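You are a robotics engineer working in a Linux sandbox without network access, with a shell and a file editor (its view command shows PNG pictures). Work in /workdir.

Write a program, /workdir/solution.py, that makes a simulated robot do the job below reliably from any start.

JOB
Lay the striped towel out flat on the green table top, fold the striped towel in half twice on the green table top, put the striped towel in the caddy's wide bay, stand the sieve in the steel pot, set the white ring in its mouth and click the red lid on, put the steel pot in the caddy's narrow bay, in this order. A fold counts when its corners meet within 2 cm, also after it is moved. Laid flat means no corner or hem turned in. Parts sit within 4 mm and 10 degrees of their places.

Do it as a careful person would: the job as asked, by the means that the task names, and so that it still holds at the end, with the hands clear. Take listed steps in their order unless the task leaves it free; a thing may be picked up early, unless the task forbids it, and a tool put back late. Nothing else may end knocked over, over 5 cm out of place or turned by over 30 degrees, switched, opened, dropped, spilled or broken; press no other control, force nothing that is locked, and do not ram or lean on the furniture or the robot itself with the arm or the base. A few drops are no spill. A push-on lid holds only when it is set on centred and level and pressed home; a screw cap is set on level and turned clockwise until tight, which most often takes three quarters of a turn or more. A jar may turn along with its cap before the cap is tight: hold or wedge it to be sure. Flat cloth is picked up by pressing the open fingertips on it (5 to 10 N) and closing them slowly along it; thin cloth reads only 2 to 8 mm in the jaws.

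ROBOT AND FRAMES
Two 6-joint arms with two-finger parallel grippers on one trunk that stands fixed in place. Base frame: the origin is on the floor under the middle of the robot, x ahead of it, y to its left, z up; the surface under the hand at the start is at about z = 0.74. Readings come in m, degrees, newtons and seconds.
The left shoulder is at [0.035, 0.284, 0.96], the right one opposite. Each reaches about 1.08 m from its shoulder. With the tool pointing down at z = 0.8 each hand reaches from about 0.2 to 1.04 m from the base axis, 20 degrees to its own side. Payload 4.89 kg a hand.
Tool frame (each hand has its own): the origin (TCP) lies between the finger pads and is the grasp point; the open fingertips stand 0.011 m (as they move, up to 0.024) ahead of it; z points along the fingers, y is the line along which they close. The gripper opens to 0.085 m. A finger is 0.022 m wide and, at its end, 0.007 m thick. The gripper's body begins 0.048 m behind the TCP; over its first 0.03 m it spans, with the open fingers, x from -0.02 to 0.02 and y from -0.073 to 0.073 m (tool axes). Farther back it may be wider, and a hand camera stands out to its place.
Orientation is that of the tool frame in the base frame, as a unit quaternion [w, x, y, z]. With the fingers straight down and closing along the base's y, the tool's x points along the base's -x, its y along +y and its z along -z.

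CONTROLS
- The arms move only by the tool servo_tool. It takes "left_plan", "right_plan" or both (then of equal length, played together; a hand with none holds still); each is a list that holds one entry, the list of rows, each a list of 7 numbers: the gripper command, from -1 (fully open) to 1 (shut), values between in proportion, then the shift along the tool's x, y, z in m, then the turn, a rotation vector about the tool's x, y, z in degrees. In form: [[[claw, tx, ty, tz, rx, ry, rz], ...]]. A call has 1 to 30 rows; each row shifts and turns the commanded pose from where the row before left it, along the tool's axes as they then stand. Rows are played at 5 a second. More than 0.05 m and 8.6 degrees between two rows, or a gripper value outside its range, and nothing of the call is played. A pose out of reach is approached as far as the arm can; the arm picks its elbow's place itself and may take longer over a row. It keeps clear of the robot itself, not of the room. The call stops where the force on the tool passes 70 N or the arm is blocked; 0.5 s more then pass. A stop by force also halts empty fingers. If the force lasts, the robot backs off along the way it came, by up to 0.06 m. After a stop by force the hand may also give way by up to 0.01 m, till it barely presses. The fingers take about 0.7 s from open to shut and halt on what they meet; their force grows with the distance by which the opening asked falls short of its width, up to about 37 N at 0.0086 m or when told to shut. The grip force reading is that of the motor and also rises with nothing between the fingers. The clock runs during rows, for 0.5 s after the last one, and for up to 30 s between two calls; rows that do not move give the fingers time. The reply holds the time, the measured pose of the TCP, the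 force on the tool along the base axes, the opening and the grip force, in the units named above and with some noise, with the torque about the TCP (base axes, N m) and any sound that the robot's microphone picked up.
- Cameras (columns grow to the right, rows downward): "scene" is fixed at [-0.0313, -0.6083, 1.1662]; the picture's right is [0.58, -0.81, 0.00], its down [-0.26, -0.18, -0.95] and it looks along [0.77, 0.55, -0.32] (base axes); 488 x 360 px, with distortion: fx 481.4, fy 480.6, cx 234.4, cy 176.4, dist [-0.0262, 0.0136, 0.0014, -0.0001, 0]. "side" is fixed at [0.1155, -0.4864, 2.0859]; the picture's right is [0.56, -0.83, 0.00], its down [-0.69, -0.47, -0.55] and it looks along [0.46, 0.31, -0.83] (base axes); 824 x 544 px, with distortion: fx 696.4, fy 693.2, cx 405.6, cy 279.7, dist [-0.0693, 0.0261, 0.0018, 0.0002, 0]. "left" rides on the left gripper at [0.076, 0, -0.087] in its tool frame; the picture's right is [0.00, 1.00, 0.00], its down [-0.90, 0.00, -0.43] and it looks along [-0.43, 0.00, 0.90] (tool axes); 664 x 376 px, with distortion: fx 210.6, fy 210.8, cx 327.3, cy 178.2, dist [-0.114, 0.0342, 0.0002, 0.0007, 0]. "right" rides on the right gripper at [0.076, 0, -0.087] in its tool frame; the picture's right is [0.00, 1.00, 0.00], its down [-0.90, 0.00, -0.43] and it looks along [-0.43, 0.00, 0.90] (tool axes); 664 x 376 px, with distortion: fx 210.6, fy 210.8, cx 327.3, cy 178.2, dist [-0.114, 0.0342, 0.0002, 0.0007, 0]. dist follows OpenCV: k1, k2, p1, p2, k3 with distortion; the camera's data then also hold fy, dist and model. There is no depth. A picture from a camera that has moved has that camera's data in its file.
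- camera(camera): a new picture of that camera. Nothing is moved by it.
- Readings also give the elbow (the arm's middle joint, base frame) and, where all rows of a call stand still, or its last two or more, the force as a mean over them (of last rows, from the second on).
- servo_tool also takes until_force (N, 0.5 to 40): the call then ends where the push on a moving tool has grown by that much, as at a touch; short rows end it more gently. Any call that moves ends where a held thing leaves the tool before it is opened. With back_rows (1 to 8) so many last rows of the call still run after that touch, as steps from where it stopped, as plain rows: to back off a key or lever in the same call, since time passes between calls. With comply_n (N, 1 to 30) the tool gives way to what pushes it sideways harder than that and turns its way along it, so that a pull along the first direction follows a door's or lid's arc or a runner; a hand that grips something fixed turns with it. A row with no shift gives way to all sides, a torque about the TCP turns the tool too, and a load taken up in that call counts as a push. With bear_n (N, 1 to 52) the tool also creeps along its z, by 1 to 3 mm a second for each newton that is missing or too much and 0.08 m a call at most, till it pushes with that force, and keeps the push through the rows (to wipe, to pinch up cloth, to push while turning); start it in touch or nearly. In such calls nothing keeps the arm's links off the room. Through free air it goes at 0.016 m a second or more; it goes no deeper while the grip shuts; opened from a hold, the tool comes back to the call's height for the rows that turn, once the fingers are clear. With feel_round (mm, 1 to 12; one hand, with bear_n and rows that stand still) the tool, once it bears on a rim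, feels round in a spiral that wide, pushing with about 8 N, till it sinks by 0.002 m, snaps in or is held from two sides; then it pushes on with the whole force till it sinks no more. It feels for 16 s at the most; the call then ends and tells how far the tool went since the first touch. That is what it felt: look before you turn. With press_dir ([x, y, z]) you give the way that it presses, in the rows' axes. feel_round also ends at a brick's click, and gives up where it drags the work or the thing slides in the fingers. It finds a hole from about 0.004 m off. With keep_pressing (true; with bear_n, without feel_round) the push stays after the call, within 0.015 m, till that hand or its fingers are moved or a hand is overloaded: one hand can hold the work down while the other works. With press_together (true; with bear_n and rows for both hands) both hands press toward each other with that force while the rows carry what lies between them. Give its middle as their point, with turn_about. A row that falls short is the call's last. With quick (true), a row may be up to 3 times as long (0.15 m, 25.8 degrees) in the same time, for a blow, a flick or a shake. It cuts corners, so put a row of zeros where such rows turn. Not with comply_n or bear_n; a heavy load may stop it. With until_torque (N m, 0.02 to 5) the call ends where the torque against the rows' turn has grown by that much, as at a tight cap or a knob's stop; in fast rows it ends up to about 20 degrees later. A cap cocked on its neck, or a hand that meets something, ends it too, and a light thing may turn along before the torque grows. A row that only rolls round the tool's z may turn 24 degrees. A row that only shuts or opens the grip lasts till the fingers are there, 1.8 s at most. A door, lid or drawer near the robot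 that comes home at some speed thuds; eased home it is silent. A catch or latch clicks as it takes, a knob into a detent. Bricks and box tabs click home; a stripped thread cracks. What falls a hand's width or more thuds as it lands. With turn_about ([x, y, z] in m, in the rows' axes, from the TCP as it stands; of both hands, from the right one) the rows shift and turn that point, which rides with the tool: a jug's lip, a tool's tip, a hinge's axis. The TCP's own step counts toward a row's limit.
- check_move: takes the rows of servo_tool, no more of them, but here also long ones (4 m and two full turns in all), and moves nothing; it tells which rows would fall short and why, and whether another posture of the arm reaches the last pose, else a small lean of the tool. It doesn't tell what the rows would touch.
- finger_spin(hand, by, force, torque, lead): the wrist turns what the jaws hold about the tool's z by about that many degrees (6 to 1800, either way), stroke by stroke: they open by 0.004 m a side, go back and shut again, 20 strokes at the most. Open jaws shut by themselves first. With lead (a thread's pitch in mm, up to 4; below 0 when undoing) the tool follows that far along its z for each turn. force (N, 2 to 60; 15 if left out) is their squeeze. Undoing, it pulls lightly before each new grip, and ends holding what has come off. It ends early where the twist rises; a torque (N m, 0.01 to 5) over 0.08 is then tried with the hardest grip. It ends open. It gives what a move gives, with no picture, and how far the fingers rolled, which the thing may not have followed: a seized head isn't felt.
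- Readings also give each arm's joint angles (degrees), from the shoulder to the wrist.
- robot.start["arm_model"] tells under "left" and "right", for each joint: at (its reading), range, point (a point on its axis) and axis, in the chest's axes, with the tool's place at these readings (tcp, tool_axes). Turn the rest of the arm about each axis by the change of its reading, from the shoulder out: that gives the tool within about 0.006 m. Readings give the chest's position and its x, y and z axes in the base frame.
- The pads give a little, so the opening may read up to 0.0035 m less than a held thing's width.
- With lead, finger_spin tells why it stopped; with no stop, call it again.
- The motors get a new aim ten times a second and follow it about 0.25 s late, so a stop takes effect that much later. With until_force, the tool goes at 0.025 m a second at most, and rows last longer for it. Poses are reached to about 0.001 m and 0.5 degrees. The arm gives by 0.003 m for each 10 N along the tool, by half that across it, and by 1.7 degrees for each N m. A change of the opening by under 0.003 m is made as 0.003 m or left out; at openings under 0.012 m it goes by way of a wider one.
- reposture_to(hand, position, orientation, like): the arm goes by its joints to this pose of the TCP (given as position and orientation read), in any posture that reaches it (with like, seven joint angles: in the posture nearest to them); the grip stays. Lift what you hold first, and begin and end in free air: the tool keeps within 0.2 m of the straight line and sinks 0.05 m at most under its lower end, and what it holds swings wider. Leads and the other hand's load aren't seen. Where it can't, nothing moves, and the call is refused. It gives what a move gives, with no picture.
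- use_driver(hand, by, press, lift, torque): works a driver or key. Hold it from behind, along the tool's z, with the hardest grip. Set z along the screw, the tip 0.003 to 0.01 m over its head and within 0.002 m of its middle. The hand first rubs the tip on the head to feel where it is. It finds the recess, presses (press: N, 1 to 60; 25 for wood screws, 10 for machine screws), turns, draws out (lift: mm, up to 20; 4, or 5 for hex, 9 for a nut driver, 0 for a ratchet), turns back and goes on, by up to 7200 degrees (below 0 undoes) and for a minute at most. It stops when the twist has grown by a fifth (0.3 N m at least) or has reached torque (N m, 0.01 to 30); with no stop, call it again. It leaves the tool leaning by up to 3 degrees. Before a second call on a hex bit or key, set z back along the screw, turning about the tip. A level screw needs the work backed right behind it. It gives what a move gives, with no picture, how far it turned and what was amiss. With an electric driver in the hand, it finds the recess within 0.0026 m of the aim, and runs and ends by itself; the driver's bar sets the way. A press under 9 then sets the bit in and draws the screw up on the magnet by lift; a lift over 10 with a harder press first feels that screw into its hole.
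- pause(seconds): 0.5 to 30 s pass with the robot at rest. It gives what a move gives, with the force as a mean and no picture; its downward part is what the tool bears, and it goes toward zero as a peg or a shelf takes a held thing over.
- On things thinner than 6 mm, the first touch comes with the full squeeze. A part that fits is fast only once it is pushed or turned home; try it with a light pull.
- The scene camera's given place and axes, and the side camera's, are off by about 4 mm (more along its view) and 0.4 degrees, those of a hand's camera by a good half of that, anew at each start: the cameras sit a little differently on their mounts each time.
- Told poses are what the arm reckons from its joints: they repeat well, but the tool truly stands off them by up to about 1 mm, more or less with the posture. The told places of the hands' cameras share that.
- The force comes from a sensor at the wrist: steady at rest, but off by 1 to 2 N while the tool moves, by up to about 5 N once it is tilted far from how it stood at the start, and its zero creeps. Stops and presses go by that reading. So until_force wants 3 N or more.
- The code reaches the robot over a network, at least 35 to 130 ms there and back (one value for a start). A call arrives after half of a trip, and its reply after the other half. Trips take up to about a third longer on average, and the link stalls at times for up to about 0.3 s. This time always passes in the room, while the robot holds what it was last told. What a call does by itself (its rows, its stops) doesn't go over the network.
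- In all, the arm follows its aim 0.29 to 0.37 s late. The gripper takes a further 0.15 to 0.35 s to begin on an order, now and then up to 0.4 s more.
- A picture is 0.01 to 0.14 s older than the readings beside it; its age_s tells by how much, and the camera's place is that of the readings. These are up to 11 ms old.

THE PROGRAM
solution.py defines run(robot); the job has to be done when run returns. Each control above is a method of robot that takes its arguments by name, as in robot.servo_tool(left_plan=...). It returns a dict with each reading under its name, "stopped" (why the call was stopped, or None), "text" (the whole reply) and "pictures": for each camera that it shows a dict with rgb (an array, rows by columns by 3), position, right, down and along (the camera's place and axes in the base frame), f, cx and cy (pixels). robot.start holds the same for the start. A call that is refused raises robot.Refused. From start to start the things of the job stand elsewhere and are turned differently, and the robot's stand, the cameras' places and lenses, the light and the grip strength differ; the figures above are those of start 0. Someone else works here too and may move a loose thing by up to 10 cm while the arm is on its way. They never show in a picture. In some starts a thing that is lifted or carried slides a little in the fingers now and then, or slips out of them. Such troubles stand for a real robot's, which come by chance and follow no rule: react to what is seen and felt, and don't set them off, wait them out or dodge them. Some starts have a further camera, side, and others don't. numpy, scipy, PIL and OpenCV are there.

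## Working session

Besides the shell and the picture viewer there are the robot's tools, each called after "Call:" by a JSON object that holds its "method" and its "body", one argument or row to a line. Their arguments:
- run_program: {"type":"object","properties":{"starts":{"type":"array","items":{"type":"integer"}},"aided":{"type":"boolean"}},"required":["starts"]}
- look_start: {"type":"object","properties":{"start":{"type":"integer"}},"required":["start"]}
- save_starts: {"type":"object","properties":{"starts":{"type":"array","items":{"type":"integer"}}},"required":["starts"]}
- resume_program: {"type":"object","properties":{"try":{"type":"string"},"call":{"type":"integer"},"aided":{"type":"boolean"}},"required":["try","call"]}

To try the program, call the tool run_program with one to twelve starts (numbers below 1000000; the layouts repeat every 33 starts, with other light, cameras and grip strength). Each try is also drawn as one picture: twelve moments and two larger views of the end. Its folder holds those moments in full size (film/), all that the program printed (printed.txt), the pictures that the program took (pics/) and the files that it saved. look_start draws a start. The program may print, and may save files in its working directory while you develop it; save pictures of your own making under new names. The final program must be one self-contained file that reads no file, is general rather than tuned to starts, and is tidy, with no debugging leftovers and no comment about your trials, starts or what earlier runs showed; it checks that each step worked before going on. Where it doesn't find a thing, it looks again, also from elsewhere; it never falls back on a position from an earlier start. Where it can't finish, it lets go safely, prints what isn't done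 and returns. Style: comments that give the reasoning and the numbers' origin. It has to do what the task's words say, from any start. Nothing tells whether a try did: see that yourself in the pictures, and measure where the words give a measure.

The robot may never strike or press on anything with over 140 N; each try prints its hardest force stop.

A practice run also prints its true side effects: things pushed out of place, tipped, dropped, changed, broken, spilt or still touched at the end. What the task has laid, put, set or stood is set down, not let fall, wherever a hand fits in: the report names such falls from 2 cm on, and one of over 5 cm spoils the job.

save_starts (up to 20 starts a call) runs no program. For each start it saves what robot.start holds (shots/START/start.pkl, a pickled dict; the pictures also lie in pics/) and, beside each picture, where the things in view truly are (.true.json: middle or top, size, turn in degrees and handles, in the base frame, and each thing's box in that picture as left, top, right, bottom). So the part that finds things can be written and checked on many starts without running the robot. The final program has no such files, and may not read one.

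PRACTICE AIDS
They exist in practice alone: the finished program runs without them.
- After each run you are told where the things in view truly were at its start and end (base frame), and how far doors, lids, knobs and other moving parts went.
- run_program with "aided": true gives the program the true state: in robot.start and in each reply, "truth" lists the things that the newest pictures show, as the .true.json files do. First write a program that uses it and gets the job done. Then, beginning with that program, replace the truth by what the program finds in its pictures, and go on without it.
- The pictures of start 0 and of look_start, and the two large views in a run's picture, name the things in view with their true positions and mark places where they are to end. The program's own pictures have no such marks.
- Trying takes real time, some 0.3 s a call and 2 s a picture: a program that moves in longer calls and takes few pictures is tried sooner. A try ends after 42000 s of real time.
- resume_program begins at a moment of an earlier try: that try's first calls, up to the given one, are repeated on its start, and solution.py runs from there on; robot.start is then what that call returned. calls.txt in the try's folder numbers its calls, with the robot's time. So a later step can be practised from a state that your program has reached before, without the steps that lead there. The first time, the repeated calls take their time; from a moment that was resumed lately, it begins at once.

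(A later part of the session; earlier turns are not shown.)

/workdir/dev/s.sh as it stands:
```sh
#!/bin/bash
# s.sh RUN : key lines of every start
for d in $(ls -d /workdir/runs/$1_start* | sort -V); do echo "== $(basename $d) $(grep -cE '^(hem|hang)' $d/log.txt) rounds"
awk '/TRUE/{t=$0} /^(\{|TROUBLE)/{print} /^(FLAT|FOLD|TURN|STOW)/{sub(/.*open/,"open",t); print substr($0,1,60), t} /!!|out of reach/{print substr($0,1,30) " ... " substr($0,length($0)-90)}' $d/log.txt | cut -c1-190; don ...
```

Call:
{"method": "run_program", "body": {
  "starts": [1,3,4,6,8,9,11,12,16,18,22,26],
  "aided": true
}}

```text
start 1: the program ran to its end; ended at 226 s after 131 calls; force stops 0; side effects: none; picture: runs/024_start1/film.png
truly, at the start (base frame, m): striped towel middle [0.885, 0.292, 0.76], its own corners [[0.782, 0.235, 0.761], [0.839, 0.297, 0.741], [0.993, 0.381, 0.741], [0.931, 0.208, 0.741]], 22% lying open; green table top top [0.875, 0.2, 0.74], turned -90.0 degrees; caddy's wide bay top [0.905, -0.163, 0.745], turned -90.0 degrees; steel pot middle [0.725, -0.175, 0.768], turned 165.0 degrees; brass sieve middle [0.653, -0.161, 0.764], turned 76.0 degrees; splash ring middle [0.721, -0.248, 0.747], turned -175.0 degrees; washer lid middle [0.679, -0.323, 0.75], turned 89.0 degrees; caddy's narrow bay top [0.905, -0.29, 0.745], turned -90.0 degrees; wooden caddy middle [0.905, -0.2, 0.756], turned -90.0 degrees
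truly, at the end (base frame, m): striped towel middle [0.89, -0.161, 0.75], its own corners [[0.795, -0.107, 0.759], [0.806, -0.097, 0.752], [0.781, -0.099, 0.757], [0.783, -0.098, 0.76]], 26% lying open; green table top top [0.875, 0.2, 0.74], turned -90.0 degrees; caddy's wide bay top [0.905, -0.163, 0.745], turned -90.0 degrees; steel pot middle [0.72, -0.176, 0.768], turned 166.0 degrees; brass sieve middle [0.653, -0.161, 0.764], turned 76.0 degrees; splash ring middle [0.721, -0.248, 0.747], turned -175.0 degrees; washer lid middle [0.679, -0.323, 0.75], turned 89.0 degrees; caddy's narrow bay top [0.905, -0.29, 0.745], turned -90.0 degrees; wooden caddy middle [0.905, -0.2, 0.756], turned -90.0 degrees; folded yellow t-shirt middle [0.808, 0.598, 0.77], turned -89.0 degrees; folded yellow t-shirt middle [0.803, 0.602, 0.75], turned -91.0 degrees
truly, parts that move: door lever turns from 0 (shut) to 40 (open) degrees: -0 at the start, -0 to -0 on the way, -0 at the end

start 3: the program ran to its end; ended at 219 s after 123 calls; force stops 0; side effects: none; picture: runs/024_start3/film.png
truly, at the start (base frame, m): striped towel middle [0.922, 0.25, 0.762], its own corners [[0.818, 0.205, 0.743], [0.882, 0.26, 0.741], [1.029, 0.329, 0.741], [0.976, 0.196, 0.754]], 18% lying open; green table top top [0.875, 0.2, 0.74], turned -90.0 degrees; caddy's wide bay top [0.905, -0.163, 0.745], turned -90.0 degrees; steel pot middle [0.665, -0.089, 0.768], turned -34.0 degrees; brass sieve middle [0.704, -0.196, 0.764], turned 93.0 degrees; splash ring middle [0.638, -0.174, 0.747], turned -165.0 degrees; washer lid middle [0.699, -0.269, 0.75], turned -118.0 degrees; caddy's narrow bay top [0.905, -0.29, 0.745], turned -90.0 degrees; wooden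 caddy middle [0.905, -0.2, 0.756], turned -90.0 degrees
truly, at the end (base frame, m): striped towel middle [0.901, -0.169, 0.749], its own corners [[1.006, -0.225, 0.752], [1.004, -0.227, 0.746], [1.003, -0.231, 0.755], [1.005, -0.224, 0.754]], 27% lying open; green table top top [0.875, 0.2, 0.74], turned -90.0 degrees; caddy's wide bay top [0.905, -0.163, 0.745], turned -90.0 degrees; steel pot middle [0.665, -0.089, 0.768], turned -34.0 degrees; brass sieve middle [0.704, -0.196, 0.764], turned 93.0 degrees; splash ring middle [0.638, -0.174, 0.747], turned -165.0 degrees; washer lid middle [0.699, -0.269, 0.75], turned -118.0 degrees; caddy's narrow bay top [0.905, -0.29, 0.745], turned -90.0 degrees; wooden caddy middle [0.905, -0.2, 0.756], turned -90.0 degrees; folded yellow t-shirt middle [0.808, 0.598, 0.77], turned -89.0 degrees; folded yellow t-shirt middle [0.803, 0.602, 0.75], turned -91.0 degrees; door lever middle [0.489, 0.822, 1.021], turned to -0.0 degrees (shut 0.0, open 40.0)
truly, parts that move: door lever turns from 0 (shut) to 40 (open) degrees: -0 at the start, -0 to -0 on the way, -0 at the end

start 4: the program ran to its end; ended at 277 s after 154 calls; force stops 0; side effects: none; picture: runs/024_start4/film.png
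truly, at the start (base frame, m): striped towel middle [0.892, 0.228, 0.76], its own corners [[0.766, 0.186, 0.748], [0.842, 0.235, 0.741], [1.011, 0.299, 0.741], [0.933, 0.164, 0.741]], 21% lying open; green table top top [0.875, 0.15, 0.74], turned -90.0 degrees; caddy's wide bay top [0.905, -0.213, 0.745], turned -90.0 degrees; steel pot middle [0.723, -0.13, 0.768], turned 51.0 degrees; brass sieve middle [0.716, -0.205, 0.764], turned -179.0 degrees; splash ring middle [0.649, -0.286, 0.747], turned 60.0 degrees; washer lid middle [0.674, -0.37, 0.75], turned 114.0 degrees; caddy's narrow bay top [0.905, -0.34, 0.745], turned -90.0 degrees; folded yellow t-shirt middle [0.808, 0.548, 0.77], turned -89.0 degrees; folded yellow t-shirt middle [0.803, 0.552, 0.75], turned -91.0 degrees
truly, at the end (base frame, m): striped towel middle [0.889, -0.213, 0.75], its own corners [[0.781, -0.151, 0.756], [0.787, -0.151, 0.752], [0.797, -0.15, 0.752], [0.801, -0.148, 0.754]], 27% lying open; green table top top [0.875, 0.15, 0.74], turned -90.0 degrees; caddy's wide bay top [0.905, -0.213, 0.745], turned -90.0 degrees; steel pot middle [0.723, -0.13, 0.768], turned 51.0 degrees; brass sieve middle [0.716, -0.205, 0.764], turned -179.0 degrees; splash ring middle [0.649, -0.286, 0.747], turned 60.0 degrees; washer lid middle [0.674, -0.37, 0.75], turned 114.0 degrees; caddy's narrow bay top [0.905, -0.34, 0.745], turned -90.0 degrees; wooden caddy middle [0.905, -0.25, 0.756], turned -90.0 degrees; folded yellow t-shirt middle [0.808, 0.548, 0.77], turned -89.0 degrees; folded yellow t-shirt middle [0.803, 0.552, 0.75], turned -91.0 degrees; door lever middle [0.489, 0.772, 1.021], turned to -0.0 degrees (shut 0.0, open 40.0)
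truly, parts that move: door lever turns from 0 (shut) to 40 (open) degrees: -0 at the start, -0 to -0 on the way, -0 at the end

start 6: the program ran to its end; ended at 189 s after 118 calls; force stops 0; side effects: none; picture: runs/024_start6/film.png
truly, at the start (base frame, m): striped towel middle [0.87, 0.256, 0.76], its own corners [[0.757, 0.228, 0.757], [0.834, 0.257, 0.741], [0.994, 0.332, 0.741], [0.895, 0.164, 0.741]], 23% lying open; green table top top [0.875, 0.2, 0.74], turned -90.0 degrees; caddy's wide bay top [0.905, -0.163, 0.745], turned -90.0 degrees; steel pot middle [0.642, -0.214, 0.768], turned -19.0 degrees; brass sieve middle [0.683, -0.105, 0.764], turned -94.0 degrees; splash ring middle [0.726, -0.221, 0.747], turned 174.0 degrees; washer lid middle [0.67, -0.308, 0.75], turned 173.0 degrees; caddy's narrow bay top [0.905, -0.29, 0.745], turned -90.0 degrees
truly, at the end (base frame, m): striped towel middle [0.7, 0.168, 0.745], its own corners [[0.581, 0.2, 0.742], [0.599, 0.205, 0.746], [0.586, 0.203, 0.738], [0.593, 0.2, 0.742]], 26% lying open; green table top top [0.875, 0.2, 0.74], turned -90.0 degrees; caddy's wide bay top [0.905, -0.163, 0.745], turned -90.0 degrees; steel pot middle [0.642, -0.214, 0.768], turned -19.0 degrees; brass sieve middle [0.683, -0.105, 0.764], turned -94.0 degrees; splash ring middle [0.726, -0.221, 0.747], turned 174.0 degrees; washer lid middle [0.67, -0.308, 0.75], turned 173.0 degrees; caddy's narrow bay top [0.905, -0.29, 0.745], turned -90.0 degrees; wooden caddy middle [0.905, -0.2, 0.756], turned -90.0 degrees; folded yellow t-shirt middle [0.808, 0.598, 0.77], turned -89.0 degrees; folded yellow t-shirt middle [0.803, 0.602, 0.75], turned -91.0 degrees; door lever middle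 [0.489, 0.822, 1.021], turned to -0.0 degrees (shut 0.0, open 40.0)
truly, parts that move: door lever turns from 0 (shut) to 40 (open) degrees: -0 at the start, -0 to -0 on the way, -0 at the end

start 8: the program ran to its end; ended at 327 s after 171 calls; force stops 0; side effects: none; picture: runs/024_start8/film.png
truly, at the start (base frame, m): striped towel middle [0.906, 0.265, 0.762], its own corners [[0.793, 0.222, 0.748], [0.867, 0.274, 0.741], [1.016, 0.344, 0.741], [0.959, 0.185, 0.741]], 21% lying open; green table top top [0.875, 0.2, 0.74], turned -90.0 degrees; caddy's wide bay top [0.905, -0.163, 0.745], turned -90.0 degrees; steel pot middle [0.716, -0.07, 0.768], turned 35.0 degrees; brass sieve middle [0.636, -0.21, 0.764], turned 130.0 degrees; splash ring middle [0.728, -0.31, 0.747], turned -75.0 degrees; washer lid middle [0.632, -0.324, 0.75], turned -34.0 degrees; caddy's narrow bay top [0.905, -0.29, 0.745], turned -90.0 degrees
truly, at the end (base frame, m): striped towel middle [0.898, -0.167, 0.749], its own corners [[0.996, -0.238, 0.746], [0.998, -0.235, 0.747], [1.0, -0.227, 0.753], [0.998, -0.228, 0.754]], 27% lying open; green table top top [0.875, 0.2, 0.74], turned -90.0 degrees; caddy's wide bay top [0.905, -0.163, 0.745], turned -90.0 degrees; steel pot middle [0.716, -0.07, 0.768], turned 35.0 degrees; brass sieve middle [0.636, -0.21, 0.764], turned 130.0 degrees; splash ring middle [0.728, -0.31, 0.747], turned -75.0 degrees; washer lid middle [0.632, -0.324, 0.75], turned -34.0 degrees; caddy's narrow bay top [0.905, -0.29, 0.745], turned -90.0 degrees; wooden caddy middle [0.905, -0.2, 0.756], turned -90.0 degrees; folded yellow t-shirt middle [0.808, 0.598, 0.77], turned -89.0 degrees; folded yellow t-shirt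 middle [0.803, 0.602, 0.75], turned -91.0 degrees; door lever middle [0.489, 0.822, 1.021], turned to -0.0 degrees (shut 0.0, open 40.0)
truly, parts that move: door lever turns from 0 (shut) to 40 (open) degrees: -0 at the start, -0 to -0 on the way, -0 at the end

start 9: the program ran to its end; ended at 339 s after 178 calls; force stops 0; side effects: none; picture: runs/024_start9/film.png
truly, at the start (base frame, m): striped towel middle [0.844, 0.194, 0.759], its own corners [[0.736, 0.158, 0.744], [0.811, 0.186, 0.741], [0.948, 0.293, 0.741], [0.812, 0.222, 0.785]], 21% lying open; green table top top [0.875, 0.15, 0.74], turned -90.0 degrees; caddy's wide bay top [0.905, -0.213, 0.745], turned -90.0 degrees; steel pot middle [0.721, -0.194, 0.768], turned -176.0 degrees; brass sieve middle [0.656, -0.149, 0.764], turned -72.0 degrees; splash ring middle [0.718, -0.276, 0.747], turned -150.0 degrees; washer lid middle [0.722, -0.362, 0.75], turned 164.0 degrees; caddy's narrow bay top [0.905, -0.34, 0.745], turned -90.0 degrees; wooden caddy middle [0.905, -0.25, 0.756], turned -90.0 degrees
truly, at the end (base frame, m): striped towel middle [0.712, 0.166, 0.744], its own corners [[0.831, 0.123, 0.743], [0.825, 0.119, 0.743], [0.823, 0.132, 0.75], [0.813, 0.123, 0.744]], 27% lying open; green table top top [0.875, 0.15, 0.74], turned -90.0 degrees; caddy's wide bay top [0.905, -0.213, 0.745], turned -90.0 degrees; steel pot middle [0.721, -0.194, 0.768], turned -176.0 degrees; brass sieve middle [0.656, -0.149, 0.764], turned -72.0 degrees; splash ring middle [0.718, -0.276, 0.747], turned -150.0 degrees; washer lid middle [0.722, -0.362, 0.75], turned 164.0 degrees; caddy's narrow bay top [0.905, -0.34, 0.745], turned -90.0 degrees; wooden caddy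 middle [0.905, -0.25, 0.756], turned -90.0 degrees; folded yellow t-shirt middle [0.808, 0.548, 0.77], turned -89.0 degrees; folded yellow t-shirt middle [0.803, 0.552, 0.75], turned -91.0 degrees; door lever middle [0.489, 0.772, 1.021], turned to -0.0 degrees (shut 0.0, open 40.0)
truly, parts that move: door lever turns from 0 (shut) to 40 (open) degrees: -0 at the start, -0 to -0 on the way, -0 at the end

start 11: the program ran to its end; ended at 222 s after 140 calls; force stops 0; side effects: none; picture: runs/024_start11/film.png
truly, at the start (base frame, m): striped towel middle [0.842, 0.189, 0.759], its own corners [[0.715, 0.16, 0.764], [0.803, 0.201, 0.741], [0.952, 0.267, 0.741], [0.846, 0.093, 0.741]], 24% lying open; green table top top [0.875, 0.15, 0.74], turned -90.0 degrees; caddy's wide bay top [0.905, -0.213, 0.745], turned -90.0 degrees; steel pot middle [0.651, -0.274, 0.768], turned 73.0 degrees; brass sieve middle [0.703, -0.155, 0.764], turned -22.0 degrees; splash ring middle [0.73, -0.26, 0.747], turned 178.0 degrees; washer lid middle [0.704, -0.36, 0.75], turned 174.0 degrees; caddy's narrow bay top [0.905, -0.34, 0.745], turned -90.0 degrees
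truly, at the end (base frame, m): striped towel middle [0.888, -0.21, 0.749], its own corners [[0.794, -0.146, 0.752], [0.792, -0.147, 0.75], [0.786, -0.146, 0.748], [0.784, -0.149, 0.747]], 26% lying open; green table top top [0.875, 0.15, 0.74], turned -90.0 degrees; caddy's wide bay top [0.901, -0.212, 0.745], turned -90.0 degrees; steel pot middle [0.651, -0.274, 0.768], turned 73.0 degrees; brass sieve middle [0.703, -0.155, 0.764], turned -22.0 degrees; splash ring middle [0.73, -0.26, 0.747], turned 178.0 degrees; washer lid middle [0.704, -0.36, 0.75], turned 174.0 degrees; caddy's narrow bay top [0.902, -0.34, 0.745], turned -90.0 degrees; wooden caddy middle [0.901, -0.25, 0.756], turned -90.0 degrees; folded yellow t-shirt middle [0.808, 0.548, 0.77], turned -89.0 degrees; folded yellow t-shirt middle [0.803, 0.552, 0.75], turned -91.0 degrees; door lever middle [0.489, 0.772, 1.021], turned to -0.0 degrees (shut 0.0, open 40.0)
truly, parts that move: door lever turns from 0 (shut) to 40 (open) degrees: -0 at the start, -0 to -0 on the way, -0 at the end

start 12: the program ran to its end; ended at 210 s after 130 calls; force stops 0; side effects: none; picture: runs/024_start12/film.png
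truly, at the start (base frame, m): striped towel middle [0.899, 0.276, 0.76], its own corners [[0.785, 0.215, 0.763], [0.846, 0.284, 0.741], [1.017, 0.368, 0.741], [0.942, 0.212, 0.746]], 22% lying open; green table top top [0.875, 0.2, 0.74], turned -90.0 degrees; caddy's wide bay top [0.905, -0.163, 0.745], turned -90.0 degrees; steel pot middle [0.728, -0.068, 0.768], turned -144.0 degrees; brass sieve middle [0.688, -0.161, 0.764], turned 74.0 degrees; splash ring middle [0.673, -0.23, 0.747], turned 97.0 degrees; washer lid middle [0.699, -0.32, 0.75], turned -58.0 degrees; caddy's narrow bay top [0.905, -0.29, 0.745], turned -90.0 degrees
truly, at the end (base frame, m): striped towel middle [0.881, -0.156, 0.748], its own corners [[0.782, -0.097, 0.755], [0.78, -0.1, 0.753], [0.781, -0.094, 0.748], [0.777, -0.094, 0.746]], 26% lying open; green table top top [0.875, 0.2, 0.74], turned -90.0 degrees; caddy's wide bay top [0.898, -0.162, 0.745], turned -89.0 degrees; steel pot middle [0.728, -0.068, 0.768], turned -144.0 degrees; brass sieve middle [0.688, -0.161, 0.764], turned 74.0 degrees; splash ring middle [0.673, -0.23, 0.747], turned 97.0 degrees; washer lid middle [0.699, -0.32, 0.75], turned -58.0 degrees; caddy's narrow bay top [0.9, -0.29, 0.745], turned -89.0 degrees; wooden caddy middle [0.898, -0.2, 0.756], turned -89.0 degrees; folded yellow t-shirt middle [0.808, 0.598, 0.77], turned -89.0 degrees; folded yellow t-shirt middle [0.803, 0.602, 0.75], turned -91.0 degrees; door lever middle [0.489, 0.822, 1.021], turned to -0.0 degrees (shut 0.0, open 40.0)
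truly, parts that move: door lever turns from 0 (shut) to 40 (open) degrees: -0 at the start, -0 to -0 on the way, -0 at the end

start 16: the program ran to its end; ended at 221 s after 131 calls; force stops 0; side effects: none; picture: runs/024_start16/film.png
truly, at the start (base frame, m): striped towel middle [0.852, 0.172, 0.762], its own corners [[0.741, 0.129, 0.749], [0.813, 0.181, 0.741], [0.977, 0.252, 0.741], [0.858, 0.241, 0.741]], 20% lying open; green table top top [0.875, 0.15, 0.74], turned -90.0 degrees; caddy's wide bay top [0.905, -0.213, 0.745], turned -90.0 degrees; steel pot middle [0.709, -0.12, 0.768], turned 140.0 degrees; brass sieve middle [0.723, -0.205, 0.764], turned 48.0 degrees; splash ring middle [0.659, -0.348, 0.747], turned 145.0 degrees; washer lid middle [0.644, -0.24, 0.75], turned -13.0 degrees; caddy's narrow bay top [0.905, -0.34, 0.745], turned -90.0 degrees
truly, at the end (base frame, m): striped towel middle [0.892, -0.209, 0.749], its own corners [[0.79, -0.153, 0.754], [0.802, -0.144, 0.752], [0.782, -0.146, 0.747], [0.789, -0.142, 0.752]], 26% lying open; green table top top [0.875, 0.15, 0.74], turned -90.0 degrees; caddy's wide bay top [0.904, -0.213, 0.745], turned -90.0 degrees; steel pot middle [0.709, -0.12, 0.768], turned 140.0 degrees; brass sieve middle [0.723, -0.205, 0.764], turned 48.0 degrees; splash ring middle [0.659, -0.348, 0.747], turned 145.0 degrees; washer lid middle [0.644, -0.24, 0.75], turned -13.0 degrees; caddy's narrow bay top [0.904, -0.34, 0.745], turned -90.0 degrees; wooden caddy middle [0.904, -0.25, 0.756], turned -90.0 degrees; folded yellow t-shirt middle [0.808, 0.548, 0.77], turned -89.0 degrees; folded yellow t-shirt middle [0.803, 0.552, 0.75], turned -91.0 degrees

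start 18: the program ran to its end; ended at 177 s after 106 calls; force stops 0; side effects: none; picture: runs/024_start18/film.png
truly, at the start (base frame, m): striped towel middle [0.898, 0.148, 0.761], its own corners [[0.793, 0.101, 0.756], [0.859, 0.155, 0.741], [0.994, 0.243, 0.741], [0.903, 0.234, 0.741]], 21% lying open; green table top top [0.925, 0.15, 0.74], turned -90.0 degrees; caddy's wide bay top [0.955, -0.213, 0.745], turned -90.0 degrees; steel pot middle [0.766, -0.176, 0.768], turned -94.0 degrees; brass sieve middle [0.723, -0.299, 0.764], turned -86.0 degrees; splash ring middle [0.698, -0.17, 0.747], turned 175.0 degrees; washer lid middle [0.721, -0.372, 0.75], turned -142.0 degrees; caddy's narrow bay top [0.955, -0.34, 0.745], turned -90.0 degrees
truly, at the end (base frame, m): striped towel middle [0.945, -0.208, 0.75], its own corners [[1.044, -0.287, 0.746], [1.044, -0.268, 0.749], [1.045, -0.267, 0.748], [1.047, -0.273, 0.746]], 27% lying open; green table top top [0.925, 0.15, 0.74], turned -90.0 degrees; caddy's wide bay top [0.954, -0.213, 0.745], turned -90.0 degrees; steel pot middle [0.766, -0.176, 0.768], turned -94.0 degrees; brass sieve middle [0.723, -0.299, 0.764], turned -86.0 degrees; splash ring middle [0.698, -0.17, 0.747], turned 175.0 degrees; washer lid middle [0.721, -0.372, 0.75], turned -142.0 degrees; caddy's narrow bay top [0.954, -0.34, 0.745], turned -90.0 degrees; wooden caddy middle [0.954, -0.25, 0.756], turned -90.0 degrees; door lever middle [0.539, 0.772, 1.021], turned to -0.0 degrees (shut 0.0, open 40.0); folded yellow t-shirt middle [0.858, 0.548, 0.77], turned -89.0 degrees; folded yellow t-shirt middle [0.853, 0.552, 0.75], turned -91.0 degrees
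truly, parts that move: door lever turns from 0 (shut) to 40 (open) degrees: -0 at the start, -0 to -0 on the way, -0 at the end

start 22: the program ran to its end; ended at 215 s after 92 calls; force stops 0; side effects: none; picture: runs/024_start22/film.png
truly, at the start (base frame, m): striped towel middle [0.962, 0.22, 0.76], its own corners [[0.849, 0.17, 0.755], [0.915, 0.236, 0.741], [1.085, 0.286, 0.741], [0.989, 0.128, 0.741]], 22% lying open; green table top top [0.925, 0.15, 0.74], turned -90.0 degrees; caddy's wide bay top [0.955, -0.213, 0.745], turned -90.0 degrees; steel pot middle [0.704, -0.271, 0.768], turned 83.0 degrees; brass sieve middle [0.769, -0.15, 0.764], turned -84.0 degrees; splash ring middle [0.776, -0.273, 0.747], turned 178.0 degrees; washer lid middle [0.762, -0.373, 0.75], turned 129.0 degrees; caddy's narrow bay top [0.955, -0.34, 0.745], turned -90.0 degrees
truly, at the end (base frame, m): striped towel middle [0.876, 0.139, 0.746], its own corners [[0.708, 0.009, 0.741], [0.926, -0.083, 0.751], [0.81, 0.299, 0.741], [0.845, 0.215, 0.746]], 51% lying open; green table top top [0.925, 0.15, 0.74], turned -90.0 degrees; caddy's wide bay top [0.955, -0.213, 0.745], turned -90.0 degrees; steel pot middle [0.704, -0.271, 0.768], turned 83.0 degrees; brass sieve middle [0.769, -0.15, 0.764], turned -84.0 degrees; splash ring middle [0.776, -0.273, 0.747], turned 178.0 degrees; washer lid middle [0.762, -0.373, 0.75], turned 129.0 degrees; caddy's narrow bay top [0.955, -0.34, 0.745], turned -90.0 degrees; wooden caddy middle [0.955, -0.25, 0.756], turned -90.0 degrees

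start 26: the program ran to its end; ended at 192 s after 115 calls; force stops 0; side effects: none; picture: runs/024_start26/film.png
truly, at the start (base frame, m): striped towel middle [0.904, 0.303, 0.759], its own corners [[0.792, 0.254, 0.758], [0.854, 0.303, 0.741], [1.026, 0.372, 0.741], [0.915, 0.401, 0.741]], 23% lying open; green table top top [0.875, 0.25, 0.74], turned -90.0 degrees; caddy's wide bay top [0.905, -0.113, 0.745], turned -90.0 degrees; steel pot middle [0.716, -0.06, 0.768], turned 174.0 degrees; brass sieve middle [0.634, -0.037, 0.764], turned -4.0 degrees; splash ring middle [0.708, -0.242, 0.747], turned -137.0 degrees; washer lid middle [0.69, -0.137, 0.75], turned -2.0 degrees; caddy's narrow bay top [0.905, -0.24, 0.745], turned -90.0 degrees; wooden caddy middle [0.905, -0.15, 0.756], turned -90.0 degrees
truly, at the end (base frame, m): striped towel middle [0.886, -0.108, 0.75], its own corners [[0.794, -0.044, 0.758], [0.789, -0.047, 0.752], [0.789, -0.043, 0.751], [0.781, -0.047, 0.755]], 26% lying open; green table top top [0.875, 0.25, 0.74], turned -90.0 degrees; caddy's wide bay top [0.905, -0.113, 0.745], turned -90.0 degrees; steel pot middle [0.716, -0.06, 0.768], turned 174.0 degrees; brass sieve middle [0.634, -0.037, 0.764], turned -4.0 degrees; splash ring middle [0.708, -0.242, 0.747], turned -137.0 degrees; washer lid middle [0.69, -0.137, 0.75], turned -2.0 degrees; caddy's narrow bay top [0.905, -0.24, 0.745], turned -90.0 degrees; wooden caddy middle [0.905, -0.15, 0.756], turned -90.0 degrees; folded yellow t-shirt middle [0.808, 0.648, 0.77], turned -89.0 degrees; folded yellow t-shirt middle [0.803, 0.652, 0.75], turned -91.0 degrees
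```

```bash
cd /workdir; cp src/d_towel.py dev/d_towel_024.py; bash dev/s.sh 024 | cut -c1-220
```

```text
== 024_start1 4 rounds
{'rounds': 7, 'above': 0.012, 'rise': 0.8, 'inset2': 0.06, 'stow': 'O', 'comb': False, 'off': 0.012}
[33] t=70.0 +1.7 10 rows {'bea ... row 3 (left hand): the held thing left the tool; the commanded pose is now the measured one
[42] t=87.8 +1.5 1 rows {'unti ... h as was asked; the commanded pose now lies on the row's line, as far along as the tool got
FLAT open 0.99 top 0.755 d01,23,03,12,02,13 [269, 269, 417, 406, 496, 487]
FOLD1 True [0.4213, 0.1391, 0.4108, 0.1429] 0.0072 open 0.51 top 0.758 d01,23,03,12,02,13 [8, 4, 403, 407, 407, 403]
TURNED [0.141, 0.4194, 0.1416, 0.4127] 0.0076 open 0.51 top 0.756 d01,23,03,12,02,13 [8, 4, 402, 406, 405, 402]
FOLD2 True [0.1464, 0.2077, 0.1367, 0.2063] 0.0063 open 0.26 top 0.768 d01,23,03,12,02,13 [4, 4, 11, 11, 11, 10]
TURNED2 2 [0.1363, 0.2135, 0.1458, 0.2093] 0.0043 open 0.25 top 0.769 d01,23,03,12,02,13 [4, 4, 10, 12, 11, 10]
STOWED True open 0.26 top 0.767 d01,23,03,12,02,13 [16, 4, 15, 26, 16, 24]
== 024_start3 3 rounds
{'rounds': 7, 'above': 0.012, 'rise': 0.0, 'inset2': 0.06, 'stow': 'K', 'comb': True, 'off': 0.0}
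[16] t=33.1 +3.5 3 rows {'unti ... h as was asked; the commanded pose now lies on the row's line, as far along as the tool got
[41] t=98.0 +1.3 1 rows {'unti ... h as was asked; the commanded pose now lies on the row's line, as far along as the tool got
FLAT open 0.97 top 0.752 d01,23,03,12,02,13 [268, 266, 416, 396, 496, 476]
FOLD1 True [0.4208, 0.1379, 0.4128, 0.1362] 0.0062 open 0.51 top 0.757 d01,23,03,12,02,13 [16, 5, 405, 407, 409, 403]
TURNED [0.1369, 0.4205, 0.1385, 0.4134] 0.0068 open 0.51 top 0.757 d01,23,03,12,02,13 [16, 5, 405, 406, 409, 403]
FOLD2 True [0.1418, 0.2077, 0.1348, 0.2074] 0.0034 open 0.26 top 0.772 d01,23,03,12,02,13 [15, 7, 8, 17, 7, 15]
STOWED True open 0.27 top 0.763 d01,23,03,12,02,13 [7, 7, 2, 10, 7, 9]
== 024_start4 4 rounds
{'rounds': 7, 'above': 0.012, 'rise': 0.0, 'inset2': 0.06, 'stow': 'O', 'comb': False, 'off': 0.012}
[15] t=29.2 +1.5 9 rows  | l [ ... ow 4 (right hand): the held thing left the tool; the commanded pose is now the measured one
[33] t=78.7 +3.3 2 rows {'unti ... h as was asked; the commanded pose now lies on the row's line, as far along as the tool got
[44] t=102.2 +1.4 1 rows {'unt ... h as was asked; the commanded pose now lies on the row's line, as far along as the tool got
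FLAT open 0.99 top 0.748 d01,23,03,12,02,13 [268, 275, 412, 414, 494, 495]
FOLD1 True [0.4213, 0.1374, 0.4111, 0.1404] 0.0064 open 0.52 top 0.752 d01,23,03,12,02,13 [13, 6, 413, 399, 411, 401]
TURNED [0.1379, 0.4202, 0.1399, 0.4149] 0.0059 open 0.52 top 0.752 d01,23,03,12,02,13 [12, 7, 416, 401, 413, 404]
FOLD2 True [0.1421, 0.2084, 0.135, 0.2074] 0.0045 open 0.26 top 0.767 d01,23,03,12,02,13 [7, 3, 6, 3, 8, 4]
TURNED2 1 [0.1352, 0.204, 0.1388, 0.2033] 0.004 open 0.26 top 0.762 d01,23,03,12,02,13 [6, 3, 5, 2, 6, 3]
STOWED True open 0.27 top 0.766 d01,23,03,12,02,13 [7, 5, 20, 10, 17, 14]
== 024_start6 2 rounds
{'rounds': 7, 'above': 0.012, 'rise': 0.0, 'inset2': 0.06, 'stow': 'O', 'comb': False, 'off': 0.012}
[24] t=51.9 +1.2 1 rows {'unti ... h as was asked; the commanded pose now lies on the row's line, as far along as the tool got
FLAT open 0.98 top 0.755 d01,23,03,12,02,13 [272, 271, 415, 394, 496, 478]
FOLD1 True [0.4232, 0.1342, 0.4075, 0.1423] 0.0115 open 0.5 top 0.757 d01,23,03,12,02,13 [10, 10, 401, 395, 405, 391]
TURNED [0.1393, 0.4196, 0.1373, 0.4076] 0.0087 open 0.5 top 0.755 d01,23,03,12,02,13 [10, 10, 401, 397, 406, 392]
FOLD2 True [0.1418, 0.2162, 0.1399, 0.2063] 0.0062 open 0.26 top 0.762 d01,23,03,12,02,13 [13, 7, 11, 9, 6, 7]
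TURNED2 22 [0.1383, 0.2069, 0.1396, 0.2107] 0.0069 open 0.26 top 0.762 d01,23,03,12,02,13 [14, 8, 12, 10, 5, 8]
TURNED2 16 [0.1353, 0.2071, 0.1386, 0.2096] 0.003 open 0.26 top 0.767 d01,23,03,12,02,13 [22, 8, 11, 18, 5, 13]
[110] t=177.1 +1.5 30 rows  |  ... ow 5 (right hand): the held thing left the tool; the commanded pose is now the measured one
STOWED True open 0.26 top 0.764 d01,23,03,12,02,13 [19, 9, 12, 15, 7, 9]
== 024_start8 7 rounds
{'rounds': 7, 'above': 0.012, 'rise': 0.8, 'inset2': 0.06, 'stow': 'K', 'comb': True, 'off': 0.0}
[16] t=34.6 +3.4 2 rows {'unti ... h as was asked; the commanded pose now lies on the row's line, as far along as the tool got
[25] t=56.8 +1.7 1 rows {'unti ... h as was asked; the commanded pose now lies on the row's line, as far along as the tool got
[34] t=78.3 +1.8 1 rows {'unti ... h as was asked; the commanded pose now lies on the row's line, as far along as the tool got
[50] t=122.0 +4.3 3 rows {'unt ... h as was asked; the commanded pose now lies on the row's line, as far along as the tool got
[59] t=146.7 +2.5 2 rows {'unt ... h as was asked; the commanded pose now lies on the row's line, as far along as the tool got
[70] t=169.7 +1.3 2 rows {'unt ... h as was asked; the commanded pose now lies on the row's line, as far along as the tool got
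FLAT open 1.0 top 0.755 d01,23,03,12,02,13 [269, 274, 413, 402, 496, 482]
FOLD1 True [0.4219, 0.1388, 0.4137, 0.1378] 0.0061 open 0.51 top 0.752 d01,23,03,12,02,13 [5, 2, 414, 415, 414, 415]
TURNED [0.139, 0.4205, 0.1376, 0.4141] 0.0063 open 0.52 top 0.751 d01,23,03,12,02,13 [4, 2, 413, 414, 413, 414]
FOLD2 True [0.1422, 0.2084, 0.1357, 0.2071] 0.0036 open 0.26 top 0.758 d01,23,03,12,02,13 [5, 2, 14, 15, 14, 15]
STOWED True open 0.27 top 0.759 d01,23,03,12,02,13 [4, 2, 13, 10, 14, 10]
== 024_start9 7 rounds
{'rounds': 7, 'above': 0.012, 'rise': 0.0, 'inset2': 0.06, 'stow': 'K', 'comb': True, 'off': 0.0}
[15] t=31.0 +2.3 2 rows {'unti ... h as was asked; the commanded pose now lies on the row's line, as far along as the tool got
[41] t=97.8 +1.3 1 rows {'unti ... h as was asked; the commanded pose now lies on the row's line, as far along as the tool got
[50] t=121.4 +2.0 1 rows {'unt ... row 1 (left hand): the held thing left the tool; the commanded pose is now the measured one
FLAT open 0.99 top 0.754 d01,23,03,12,02,13 [273, 272, 407, 415, 498, 489]
FOLD1 True [0.417, 0.1347, 0.4066, 0.1421] 0.0082 open 0.51 top 0.757 d01,23,03,12,02,13 [8, 3, 410, 402, 409, 403]
TURNED [0.1377, 0.4173, 0.1371, 0.4097] 0.0071 open 0.52 top 0.754 d01,23,03,12,02,13 [7, 4, 411, 404, 411, 405]
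FOLD2 True [0.1411, 0.2052, 0.1333, 0.2032] 0.0048 open 0.26 top 0.764 d01,23,03,12,02,13 [7, 7, 9, 14, 11, 8]
STOWFAIL [0.1379, 0.1601, 0.14, 0.1866] 0.0071 open 0.27 top 0.758 d01,23,03,12,02,13 [7, 15, 18, 15, 14, 13]
STOWFAIL [0.1375, 0.1601, 0.1405, 0.1866] 0.007 open 0.27 top 0.758 d01,23,03,12,02,13 [7, 15, 18, 15, 14, 13]
STOWED False open 0.27 top 0.758 d01,23,03,12,02,13 [7, 15, 18, 15, 14, 13]
== 024_start11 3 rounds
{'rounds': 7, 'above': 0.012, 'rise': 0.8, 'inset2': 0.06, 'stow': 'O', 'comb': False, 'off': 0.012}
[24] t=50.9 +1.2 1 rows {'unti ... h as was asked; the commanded pose now lies on the row's line, as far along as the tool got
FLAT open 1.0 top 0.749 d01,23,03,12,02,13 [276, 274, 411, 418, 501, 494]
FOLD1 True [0.4111, 0.1423, 0.4052, 0.1335] 0.008 open 0.51 top 0.752 d01,23,03,12,02,13 [12, 8, 410, 405, 409, 406]
TURNED [0.1355, 0.4152, 0.1408, 0.4058] 0.0065 open 0.51 top 0.753 d01,23,03,12,02,13 [14, 6, 410, 404, 408, 405]
FOLD2 True [0.1386, 0.2056, 0.1345, 0.2059] 0.0027 open 0.26 top 0.756 d01,23,03,12,02,13 [5, 4, 7, 4, 6, 3]
TURNED2 16 [0.1377, 0.2094, 0.1417, 0.209] 0.0027 open 0.26 top 0.756 d01,23,03,12,02,13 [6, 3, 8, 3, 6, 2]
TURNED2 1 [0.1379, 0.2076, 0.1428, 0.2106] 0.004 open 0.27 top 0.756 d01,23,03,12,02,13 [6, 4, 8, 4, 6, 2]
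STOWED True open 0.26 top 0.762 d01,23,03,12,02,13 [3, 4, 12, 6, 9, 9]
== 024_start12 3 rounds
{'rounds': 7, 'above': 0.012, 'rise': 0.8, 'inset2': 0.06, 'stow': 'O', 'comb': False, 'off': 0.012}
FLAT open 1.0 top 0.749 d01,23,03,12,02,13 [276, 270, 412, 415, 498, 493]
FOLD1 True [0.4186, 0.1369, 0.4112, 0.142] 0.0075 open 0.51 top 0.76 d01,23,03,12,02,13 [7, 24, 410, 399, 403, 407]
TURNED [0.139, 0.4182, 0.1396, 0.4131] 0.0069 open 0.51 top 0.76 d01,23,03,12,02,13 [9, 24, 412, 400, 404, 408]
FOLD2 True [0.1408, 0.2104, 0.1404, 0.2079] 0.0043 open 0.27 top 0.755 d01,23,03,12,02,13 [4, 7, 7, 11, 11, 5]
TURNED2 1 [0.1402, 0.2108, 0.1394, 0.2104] 0.0043 open 0.27 top 0.755 d01,23,03,12,02,13 [3, 6, 6, 10, 10, 5]
STOWED True open 0.26 top 0.761 d01,23,03,12,02,13 [4, 4, 11, 8, 8, 10]
== 024_start16 3 rounds
{'rounds': 7, 'above': 0.012, 'rise': 0.0, 'inset2': 0.06, 'stow': 'O', 'comb': False, 'off': 0.012}
FLAT open 1.0 top 0.747 d01,23,03,12,02,13 [275, 274, 414, 407, 499, 489]
FOLD1 True [0.4221, 0.14, 0.4141, 0.1402] 0.0063 open 0.51 top 0.755 d01,23,03,12,02,13 [5, 12, 403, 411, 409, 405]
TURNED [0.1422, 0.4201, 0.1403, 0.4184] 0.0057 open 0.52 top 0.753 d01,23,03,12,02,13 [7, 12, 409, 414, 416, 407]
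FOLD2 True [0.1462, 0.2108, 0.137, 0.2059] 0.0065 open 0.26 top 0.767 d01,23,03,12,02,13 [11, 7, 15, 8, 13, 4]
TURNED2 2 [0.1363, 0.2077, 0.1403, 0.2023] 0.004 open 0.26 top 0.765 d01,23,03,12,02,13 [11, 7, 13, 9, 10, 5]
STOWED True open 0.26 top 0.765 d01,23,03,12,02,13 [15, 9, 11, 21, 13, 13]
== 024_start18 2 rounds
{'rounds': 7, 'above': 0.012, 'rise': 0.8, 'inset2': 0.06, 'stow': 'K', 'comb': True, 'off': 0.0}
[24] t=53.3 +1.4 1 rows {'unti ... h as was asked; the commanded pose now lies on the row's line, as far along as the tool got
FLAT open 0.98 top 0.76 d01,23,03,12,02,13 [268, 275, 409, 415, 489, 498]
FOLD1 True [0.4161, 0.1372, 0.4015, 0.1414] 0.0077 open 0.51 top 0.758 d01,23,03,12,02,13 [14, 12, 406, 391, 402, 396]
TURNED [0.1404, 0.4157, 0.1389, 0.408] 0.0072 open 0.52 top 0.757 d01,23,03,12,02,13 [14, 9, 412, 396, 406, 403]
FOLD2 True [0.1418, 0.2044, 0.1328, 0.1999] 0.0051 open 0.26 top 0.773 d01,23,03,12,02,13 [10, 9, 6, 6, 4, 15]
STOWED True open 0.27 top 0.778 d01,23,03,12,02,13 [19, 7, 14, 2, 20, 7]
== 024_start22 7 rounds
{'rounds': 7, 'above': 0.012, 'rise': 0.8, 'inset2': 0.06, 'stow': 'O', 'comb': False, 'off': 0.012}
[16] t=36.3 +3.3 3 rows {'unti ... h as was asked; the commanded pose now lies on the row's line, as far along as the tool got
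[34] t=79.2 +2.7 2 rows {'unti ... h as was asked; the commanded pose now lies on the row's line, as far along as the tool got
[52] t=113.9 +2.2 10 rows  | l ... ow 7 (right hand): the held thing left the tool; the commanded pose is now the measured one
[70] t=157.4 +2.1 2 rows {'unt ... h as was asked; the commanded pose now lies on the row's line, as far along as the tool got
[79] t=181.5 +3.4 2 rows {'unt ... h as was asked; the commanded pose now lies on the row's line, as far along as the tool got
[88] t=204.2 +2.0 1 rows {'unt ... h as was asked; the commanded pose now lies on the row's line, as far along as the tool got
TROUBLE the towel doesn't lie flat
== 024_start26 2 rounds
{'rounds': 7, 'above': 0.012, 'rise': 0.0, 'inset2': 0.06, 'stow': 'O', 'comb': False, 'off': 0.012}
[26] t=53.1 +1.5 1 rows {'unti ... h as was asked; the commanded pose now lies on the row's line, as far along as the tool got
FLAT open 0.98 top 0.752 d01,23,03,12,02,13 [272, 274, 407, 418, 494, 496]
FOLD1 True [0.4194, 0.1413, 0.4028, 0.1372] 0.008 open 0.51 top 0.755 d01,23,03,12,02,13 [15, 5, 407, 402, 405, 404]
TURNED [0.1375, 0.4189, 0.1398, 0.4041] 0.0077 open 0.51 top 0.752 d01,23,03,12,02,13 [13, 4, 407, 403, 405, 404]
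FOLD2 True [0.1404, 0.2067, 0.1349, 0.2001] 0.0036 open 0.26 top 0.764 d01,23,03,12,02,13 [13, 5, 15, 6, 12, 3]
TURNED2 1 [0.133, 0.2059, 0.141, 0.2064] 0.005 open 0.26 top 0.763 d01,23,03,12,02,13 [12, 5, 15, 5, 12, 3]
STOWED True open 0.26 top 0.764 d01,23,03,12,02,13 [8, 10, 14, 4, 9, 9]
```

```bash
cd /workdir && cat dev/stage.py | head -40; BOX=0.74,1.1,-0.36,0.0 python3 dev/stage.py 024 4 1.0 STOWED 1 3 4 8 11 12 16 18 26
```

```text
# stage.py RUN cols scale MARK[,MARK..] [starts] : the top view logged just before each mark, with true corners
import sys,glob,cv2,re,os,numpy as np
sys.path.insert(0,'dev'); from util import tile
run,cols,sc,marks=sys.argv[1],int(sys.argv[2]),float(sys.argv[3]),sys.argv[4].split(',')
box=[float(x) for x in os.environ.get('BOX','0.58,1.06,-0.1,0.46').split(',')]
ims=[]
for d in sorted(glob.glob(f'runs/{run}_start*'),key=lambda d:int(d.split('start')[-1])):
    s=d.split('start')[-1]
    if sys.argv[5:] and s not in sys.argv[5:]: continue
    n=None
    for l in open(d+'/log.txt'):
        m=re.match(r'\[(\d+)\] cam',l)
        if m: n=int(m[1])
        if l.split()[0] in marks and os.path.exists(f'{d}/v{n:03d}.png'):
            im=cv2.imread(f'{d}/v{n:03d}.png'); k=750
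            im=im[int((box[0]-0.58)*k):int((box[1]-0.58)*k),int((box[2]+0.14)*k):int((box[3]+0.14)*k)]
            im=cv2.resize(im,None,fx=sc,fy=sc,interpolation=cv2.INTER_CUBIC); cv2.putText(im,s+' '+l.split()[0],(3,im.shape[0]-5),0,0.5,(0,255,255),1); ims.append(im)
cv2.imwrite('dev/m.png',tile(ims,cols))Traceback (most recent call last):
  File "/workdir/dev/stage.py", line 17, in <module>
    im=cv2.resize(im,None,fx=sc,fy=sc,interpolation=cv2.INTER_CUBIC); cv2.putText(im,s+' '+l.split()[0],(3,im.shape[0]-5),0,0.5,(0,255,255),1); ims.append(im)
cv2.error: OpenCV(4.12.0) /io/opencv/modules/imgproc/src/resize.cpp:4208: error: (-215:Assertion failed) !ssize.empty() in function 'resize'
```

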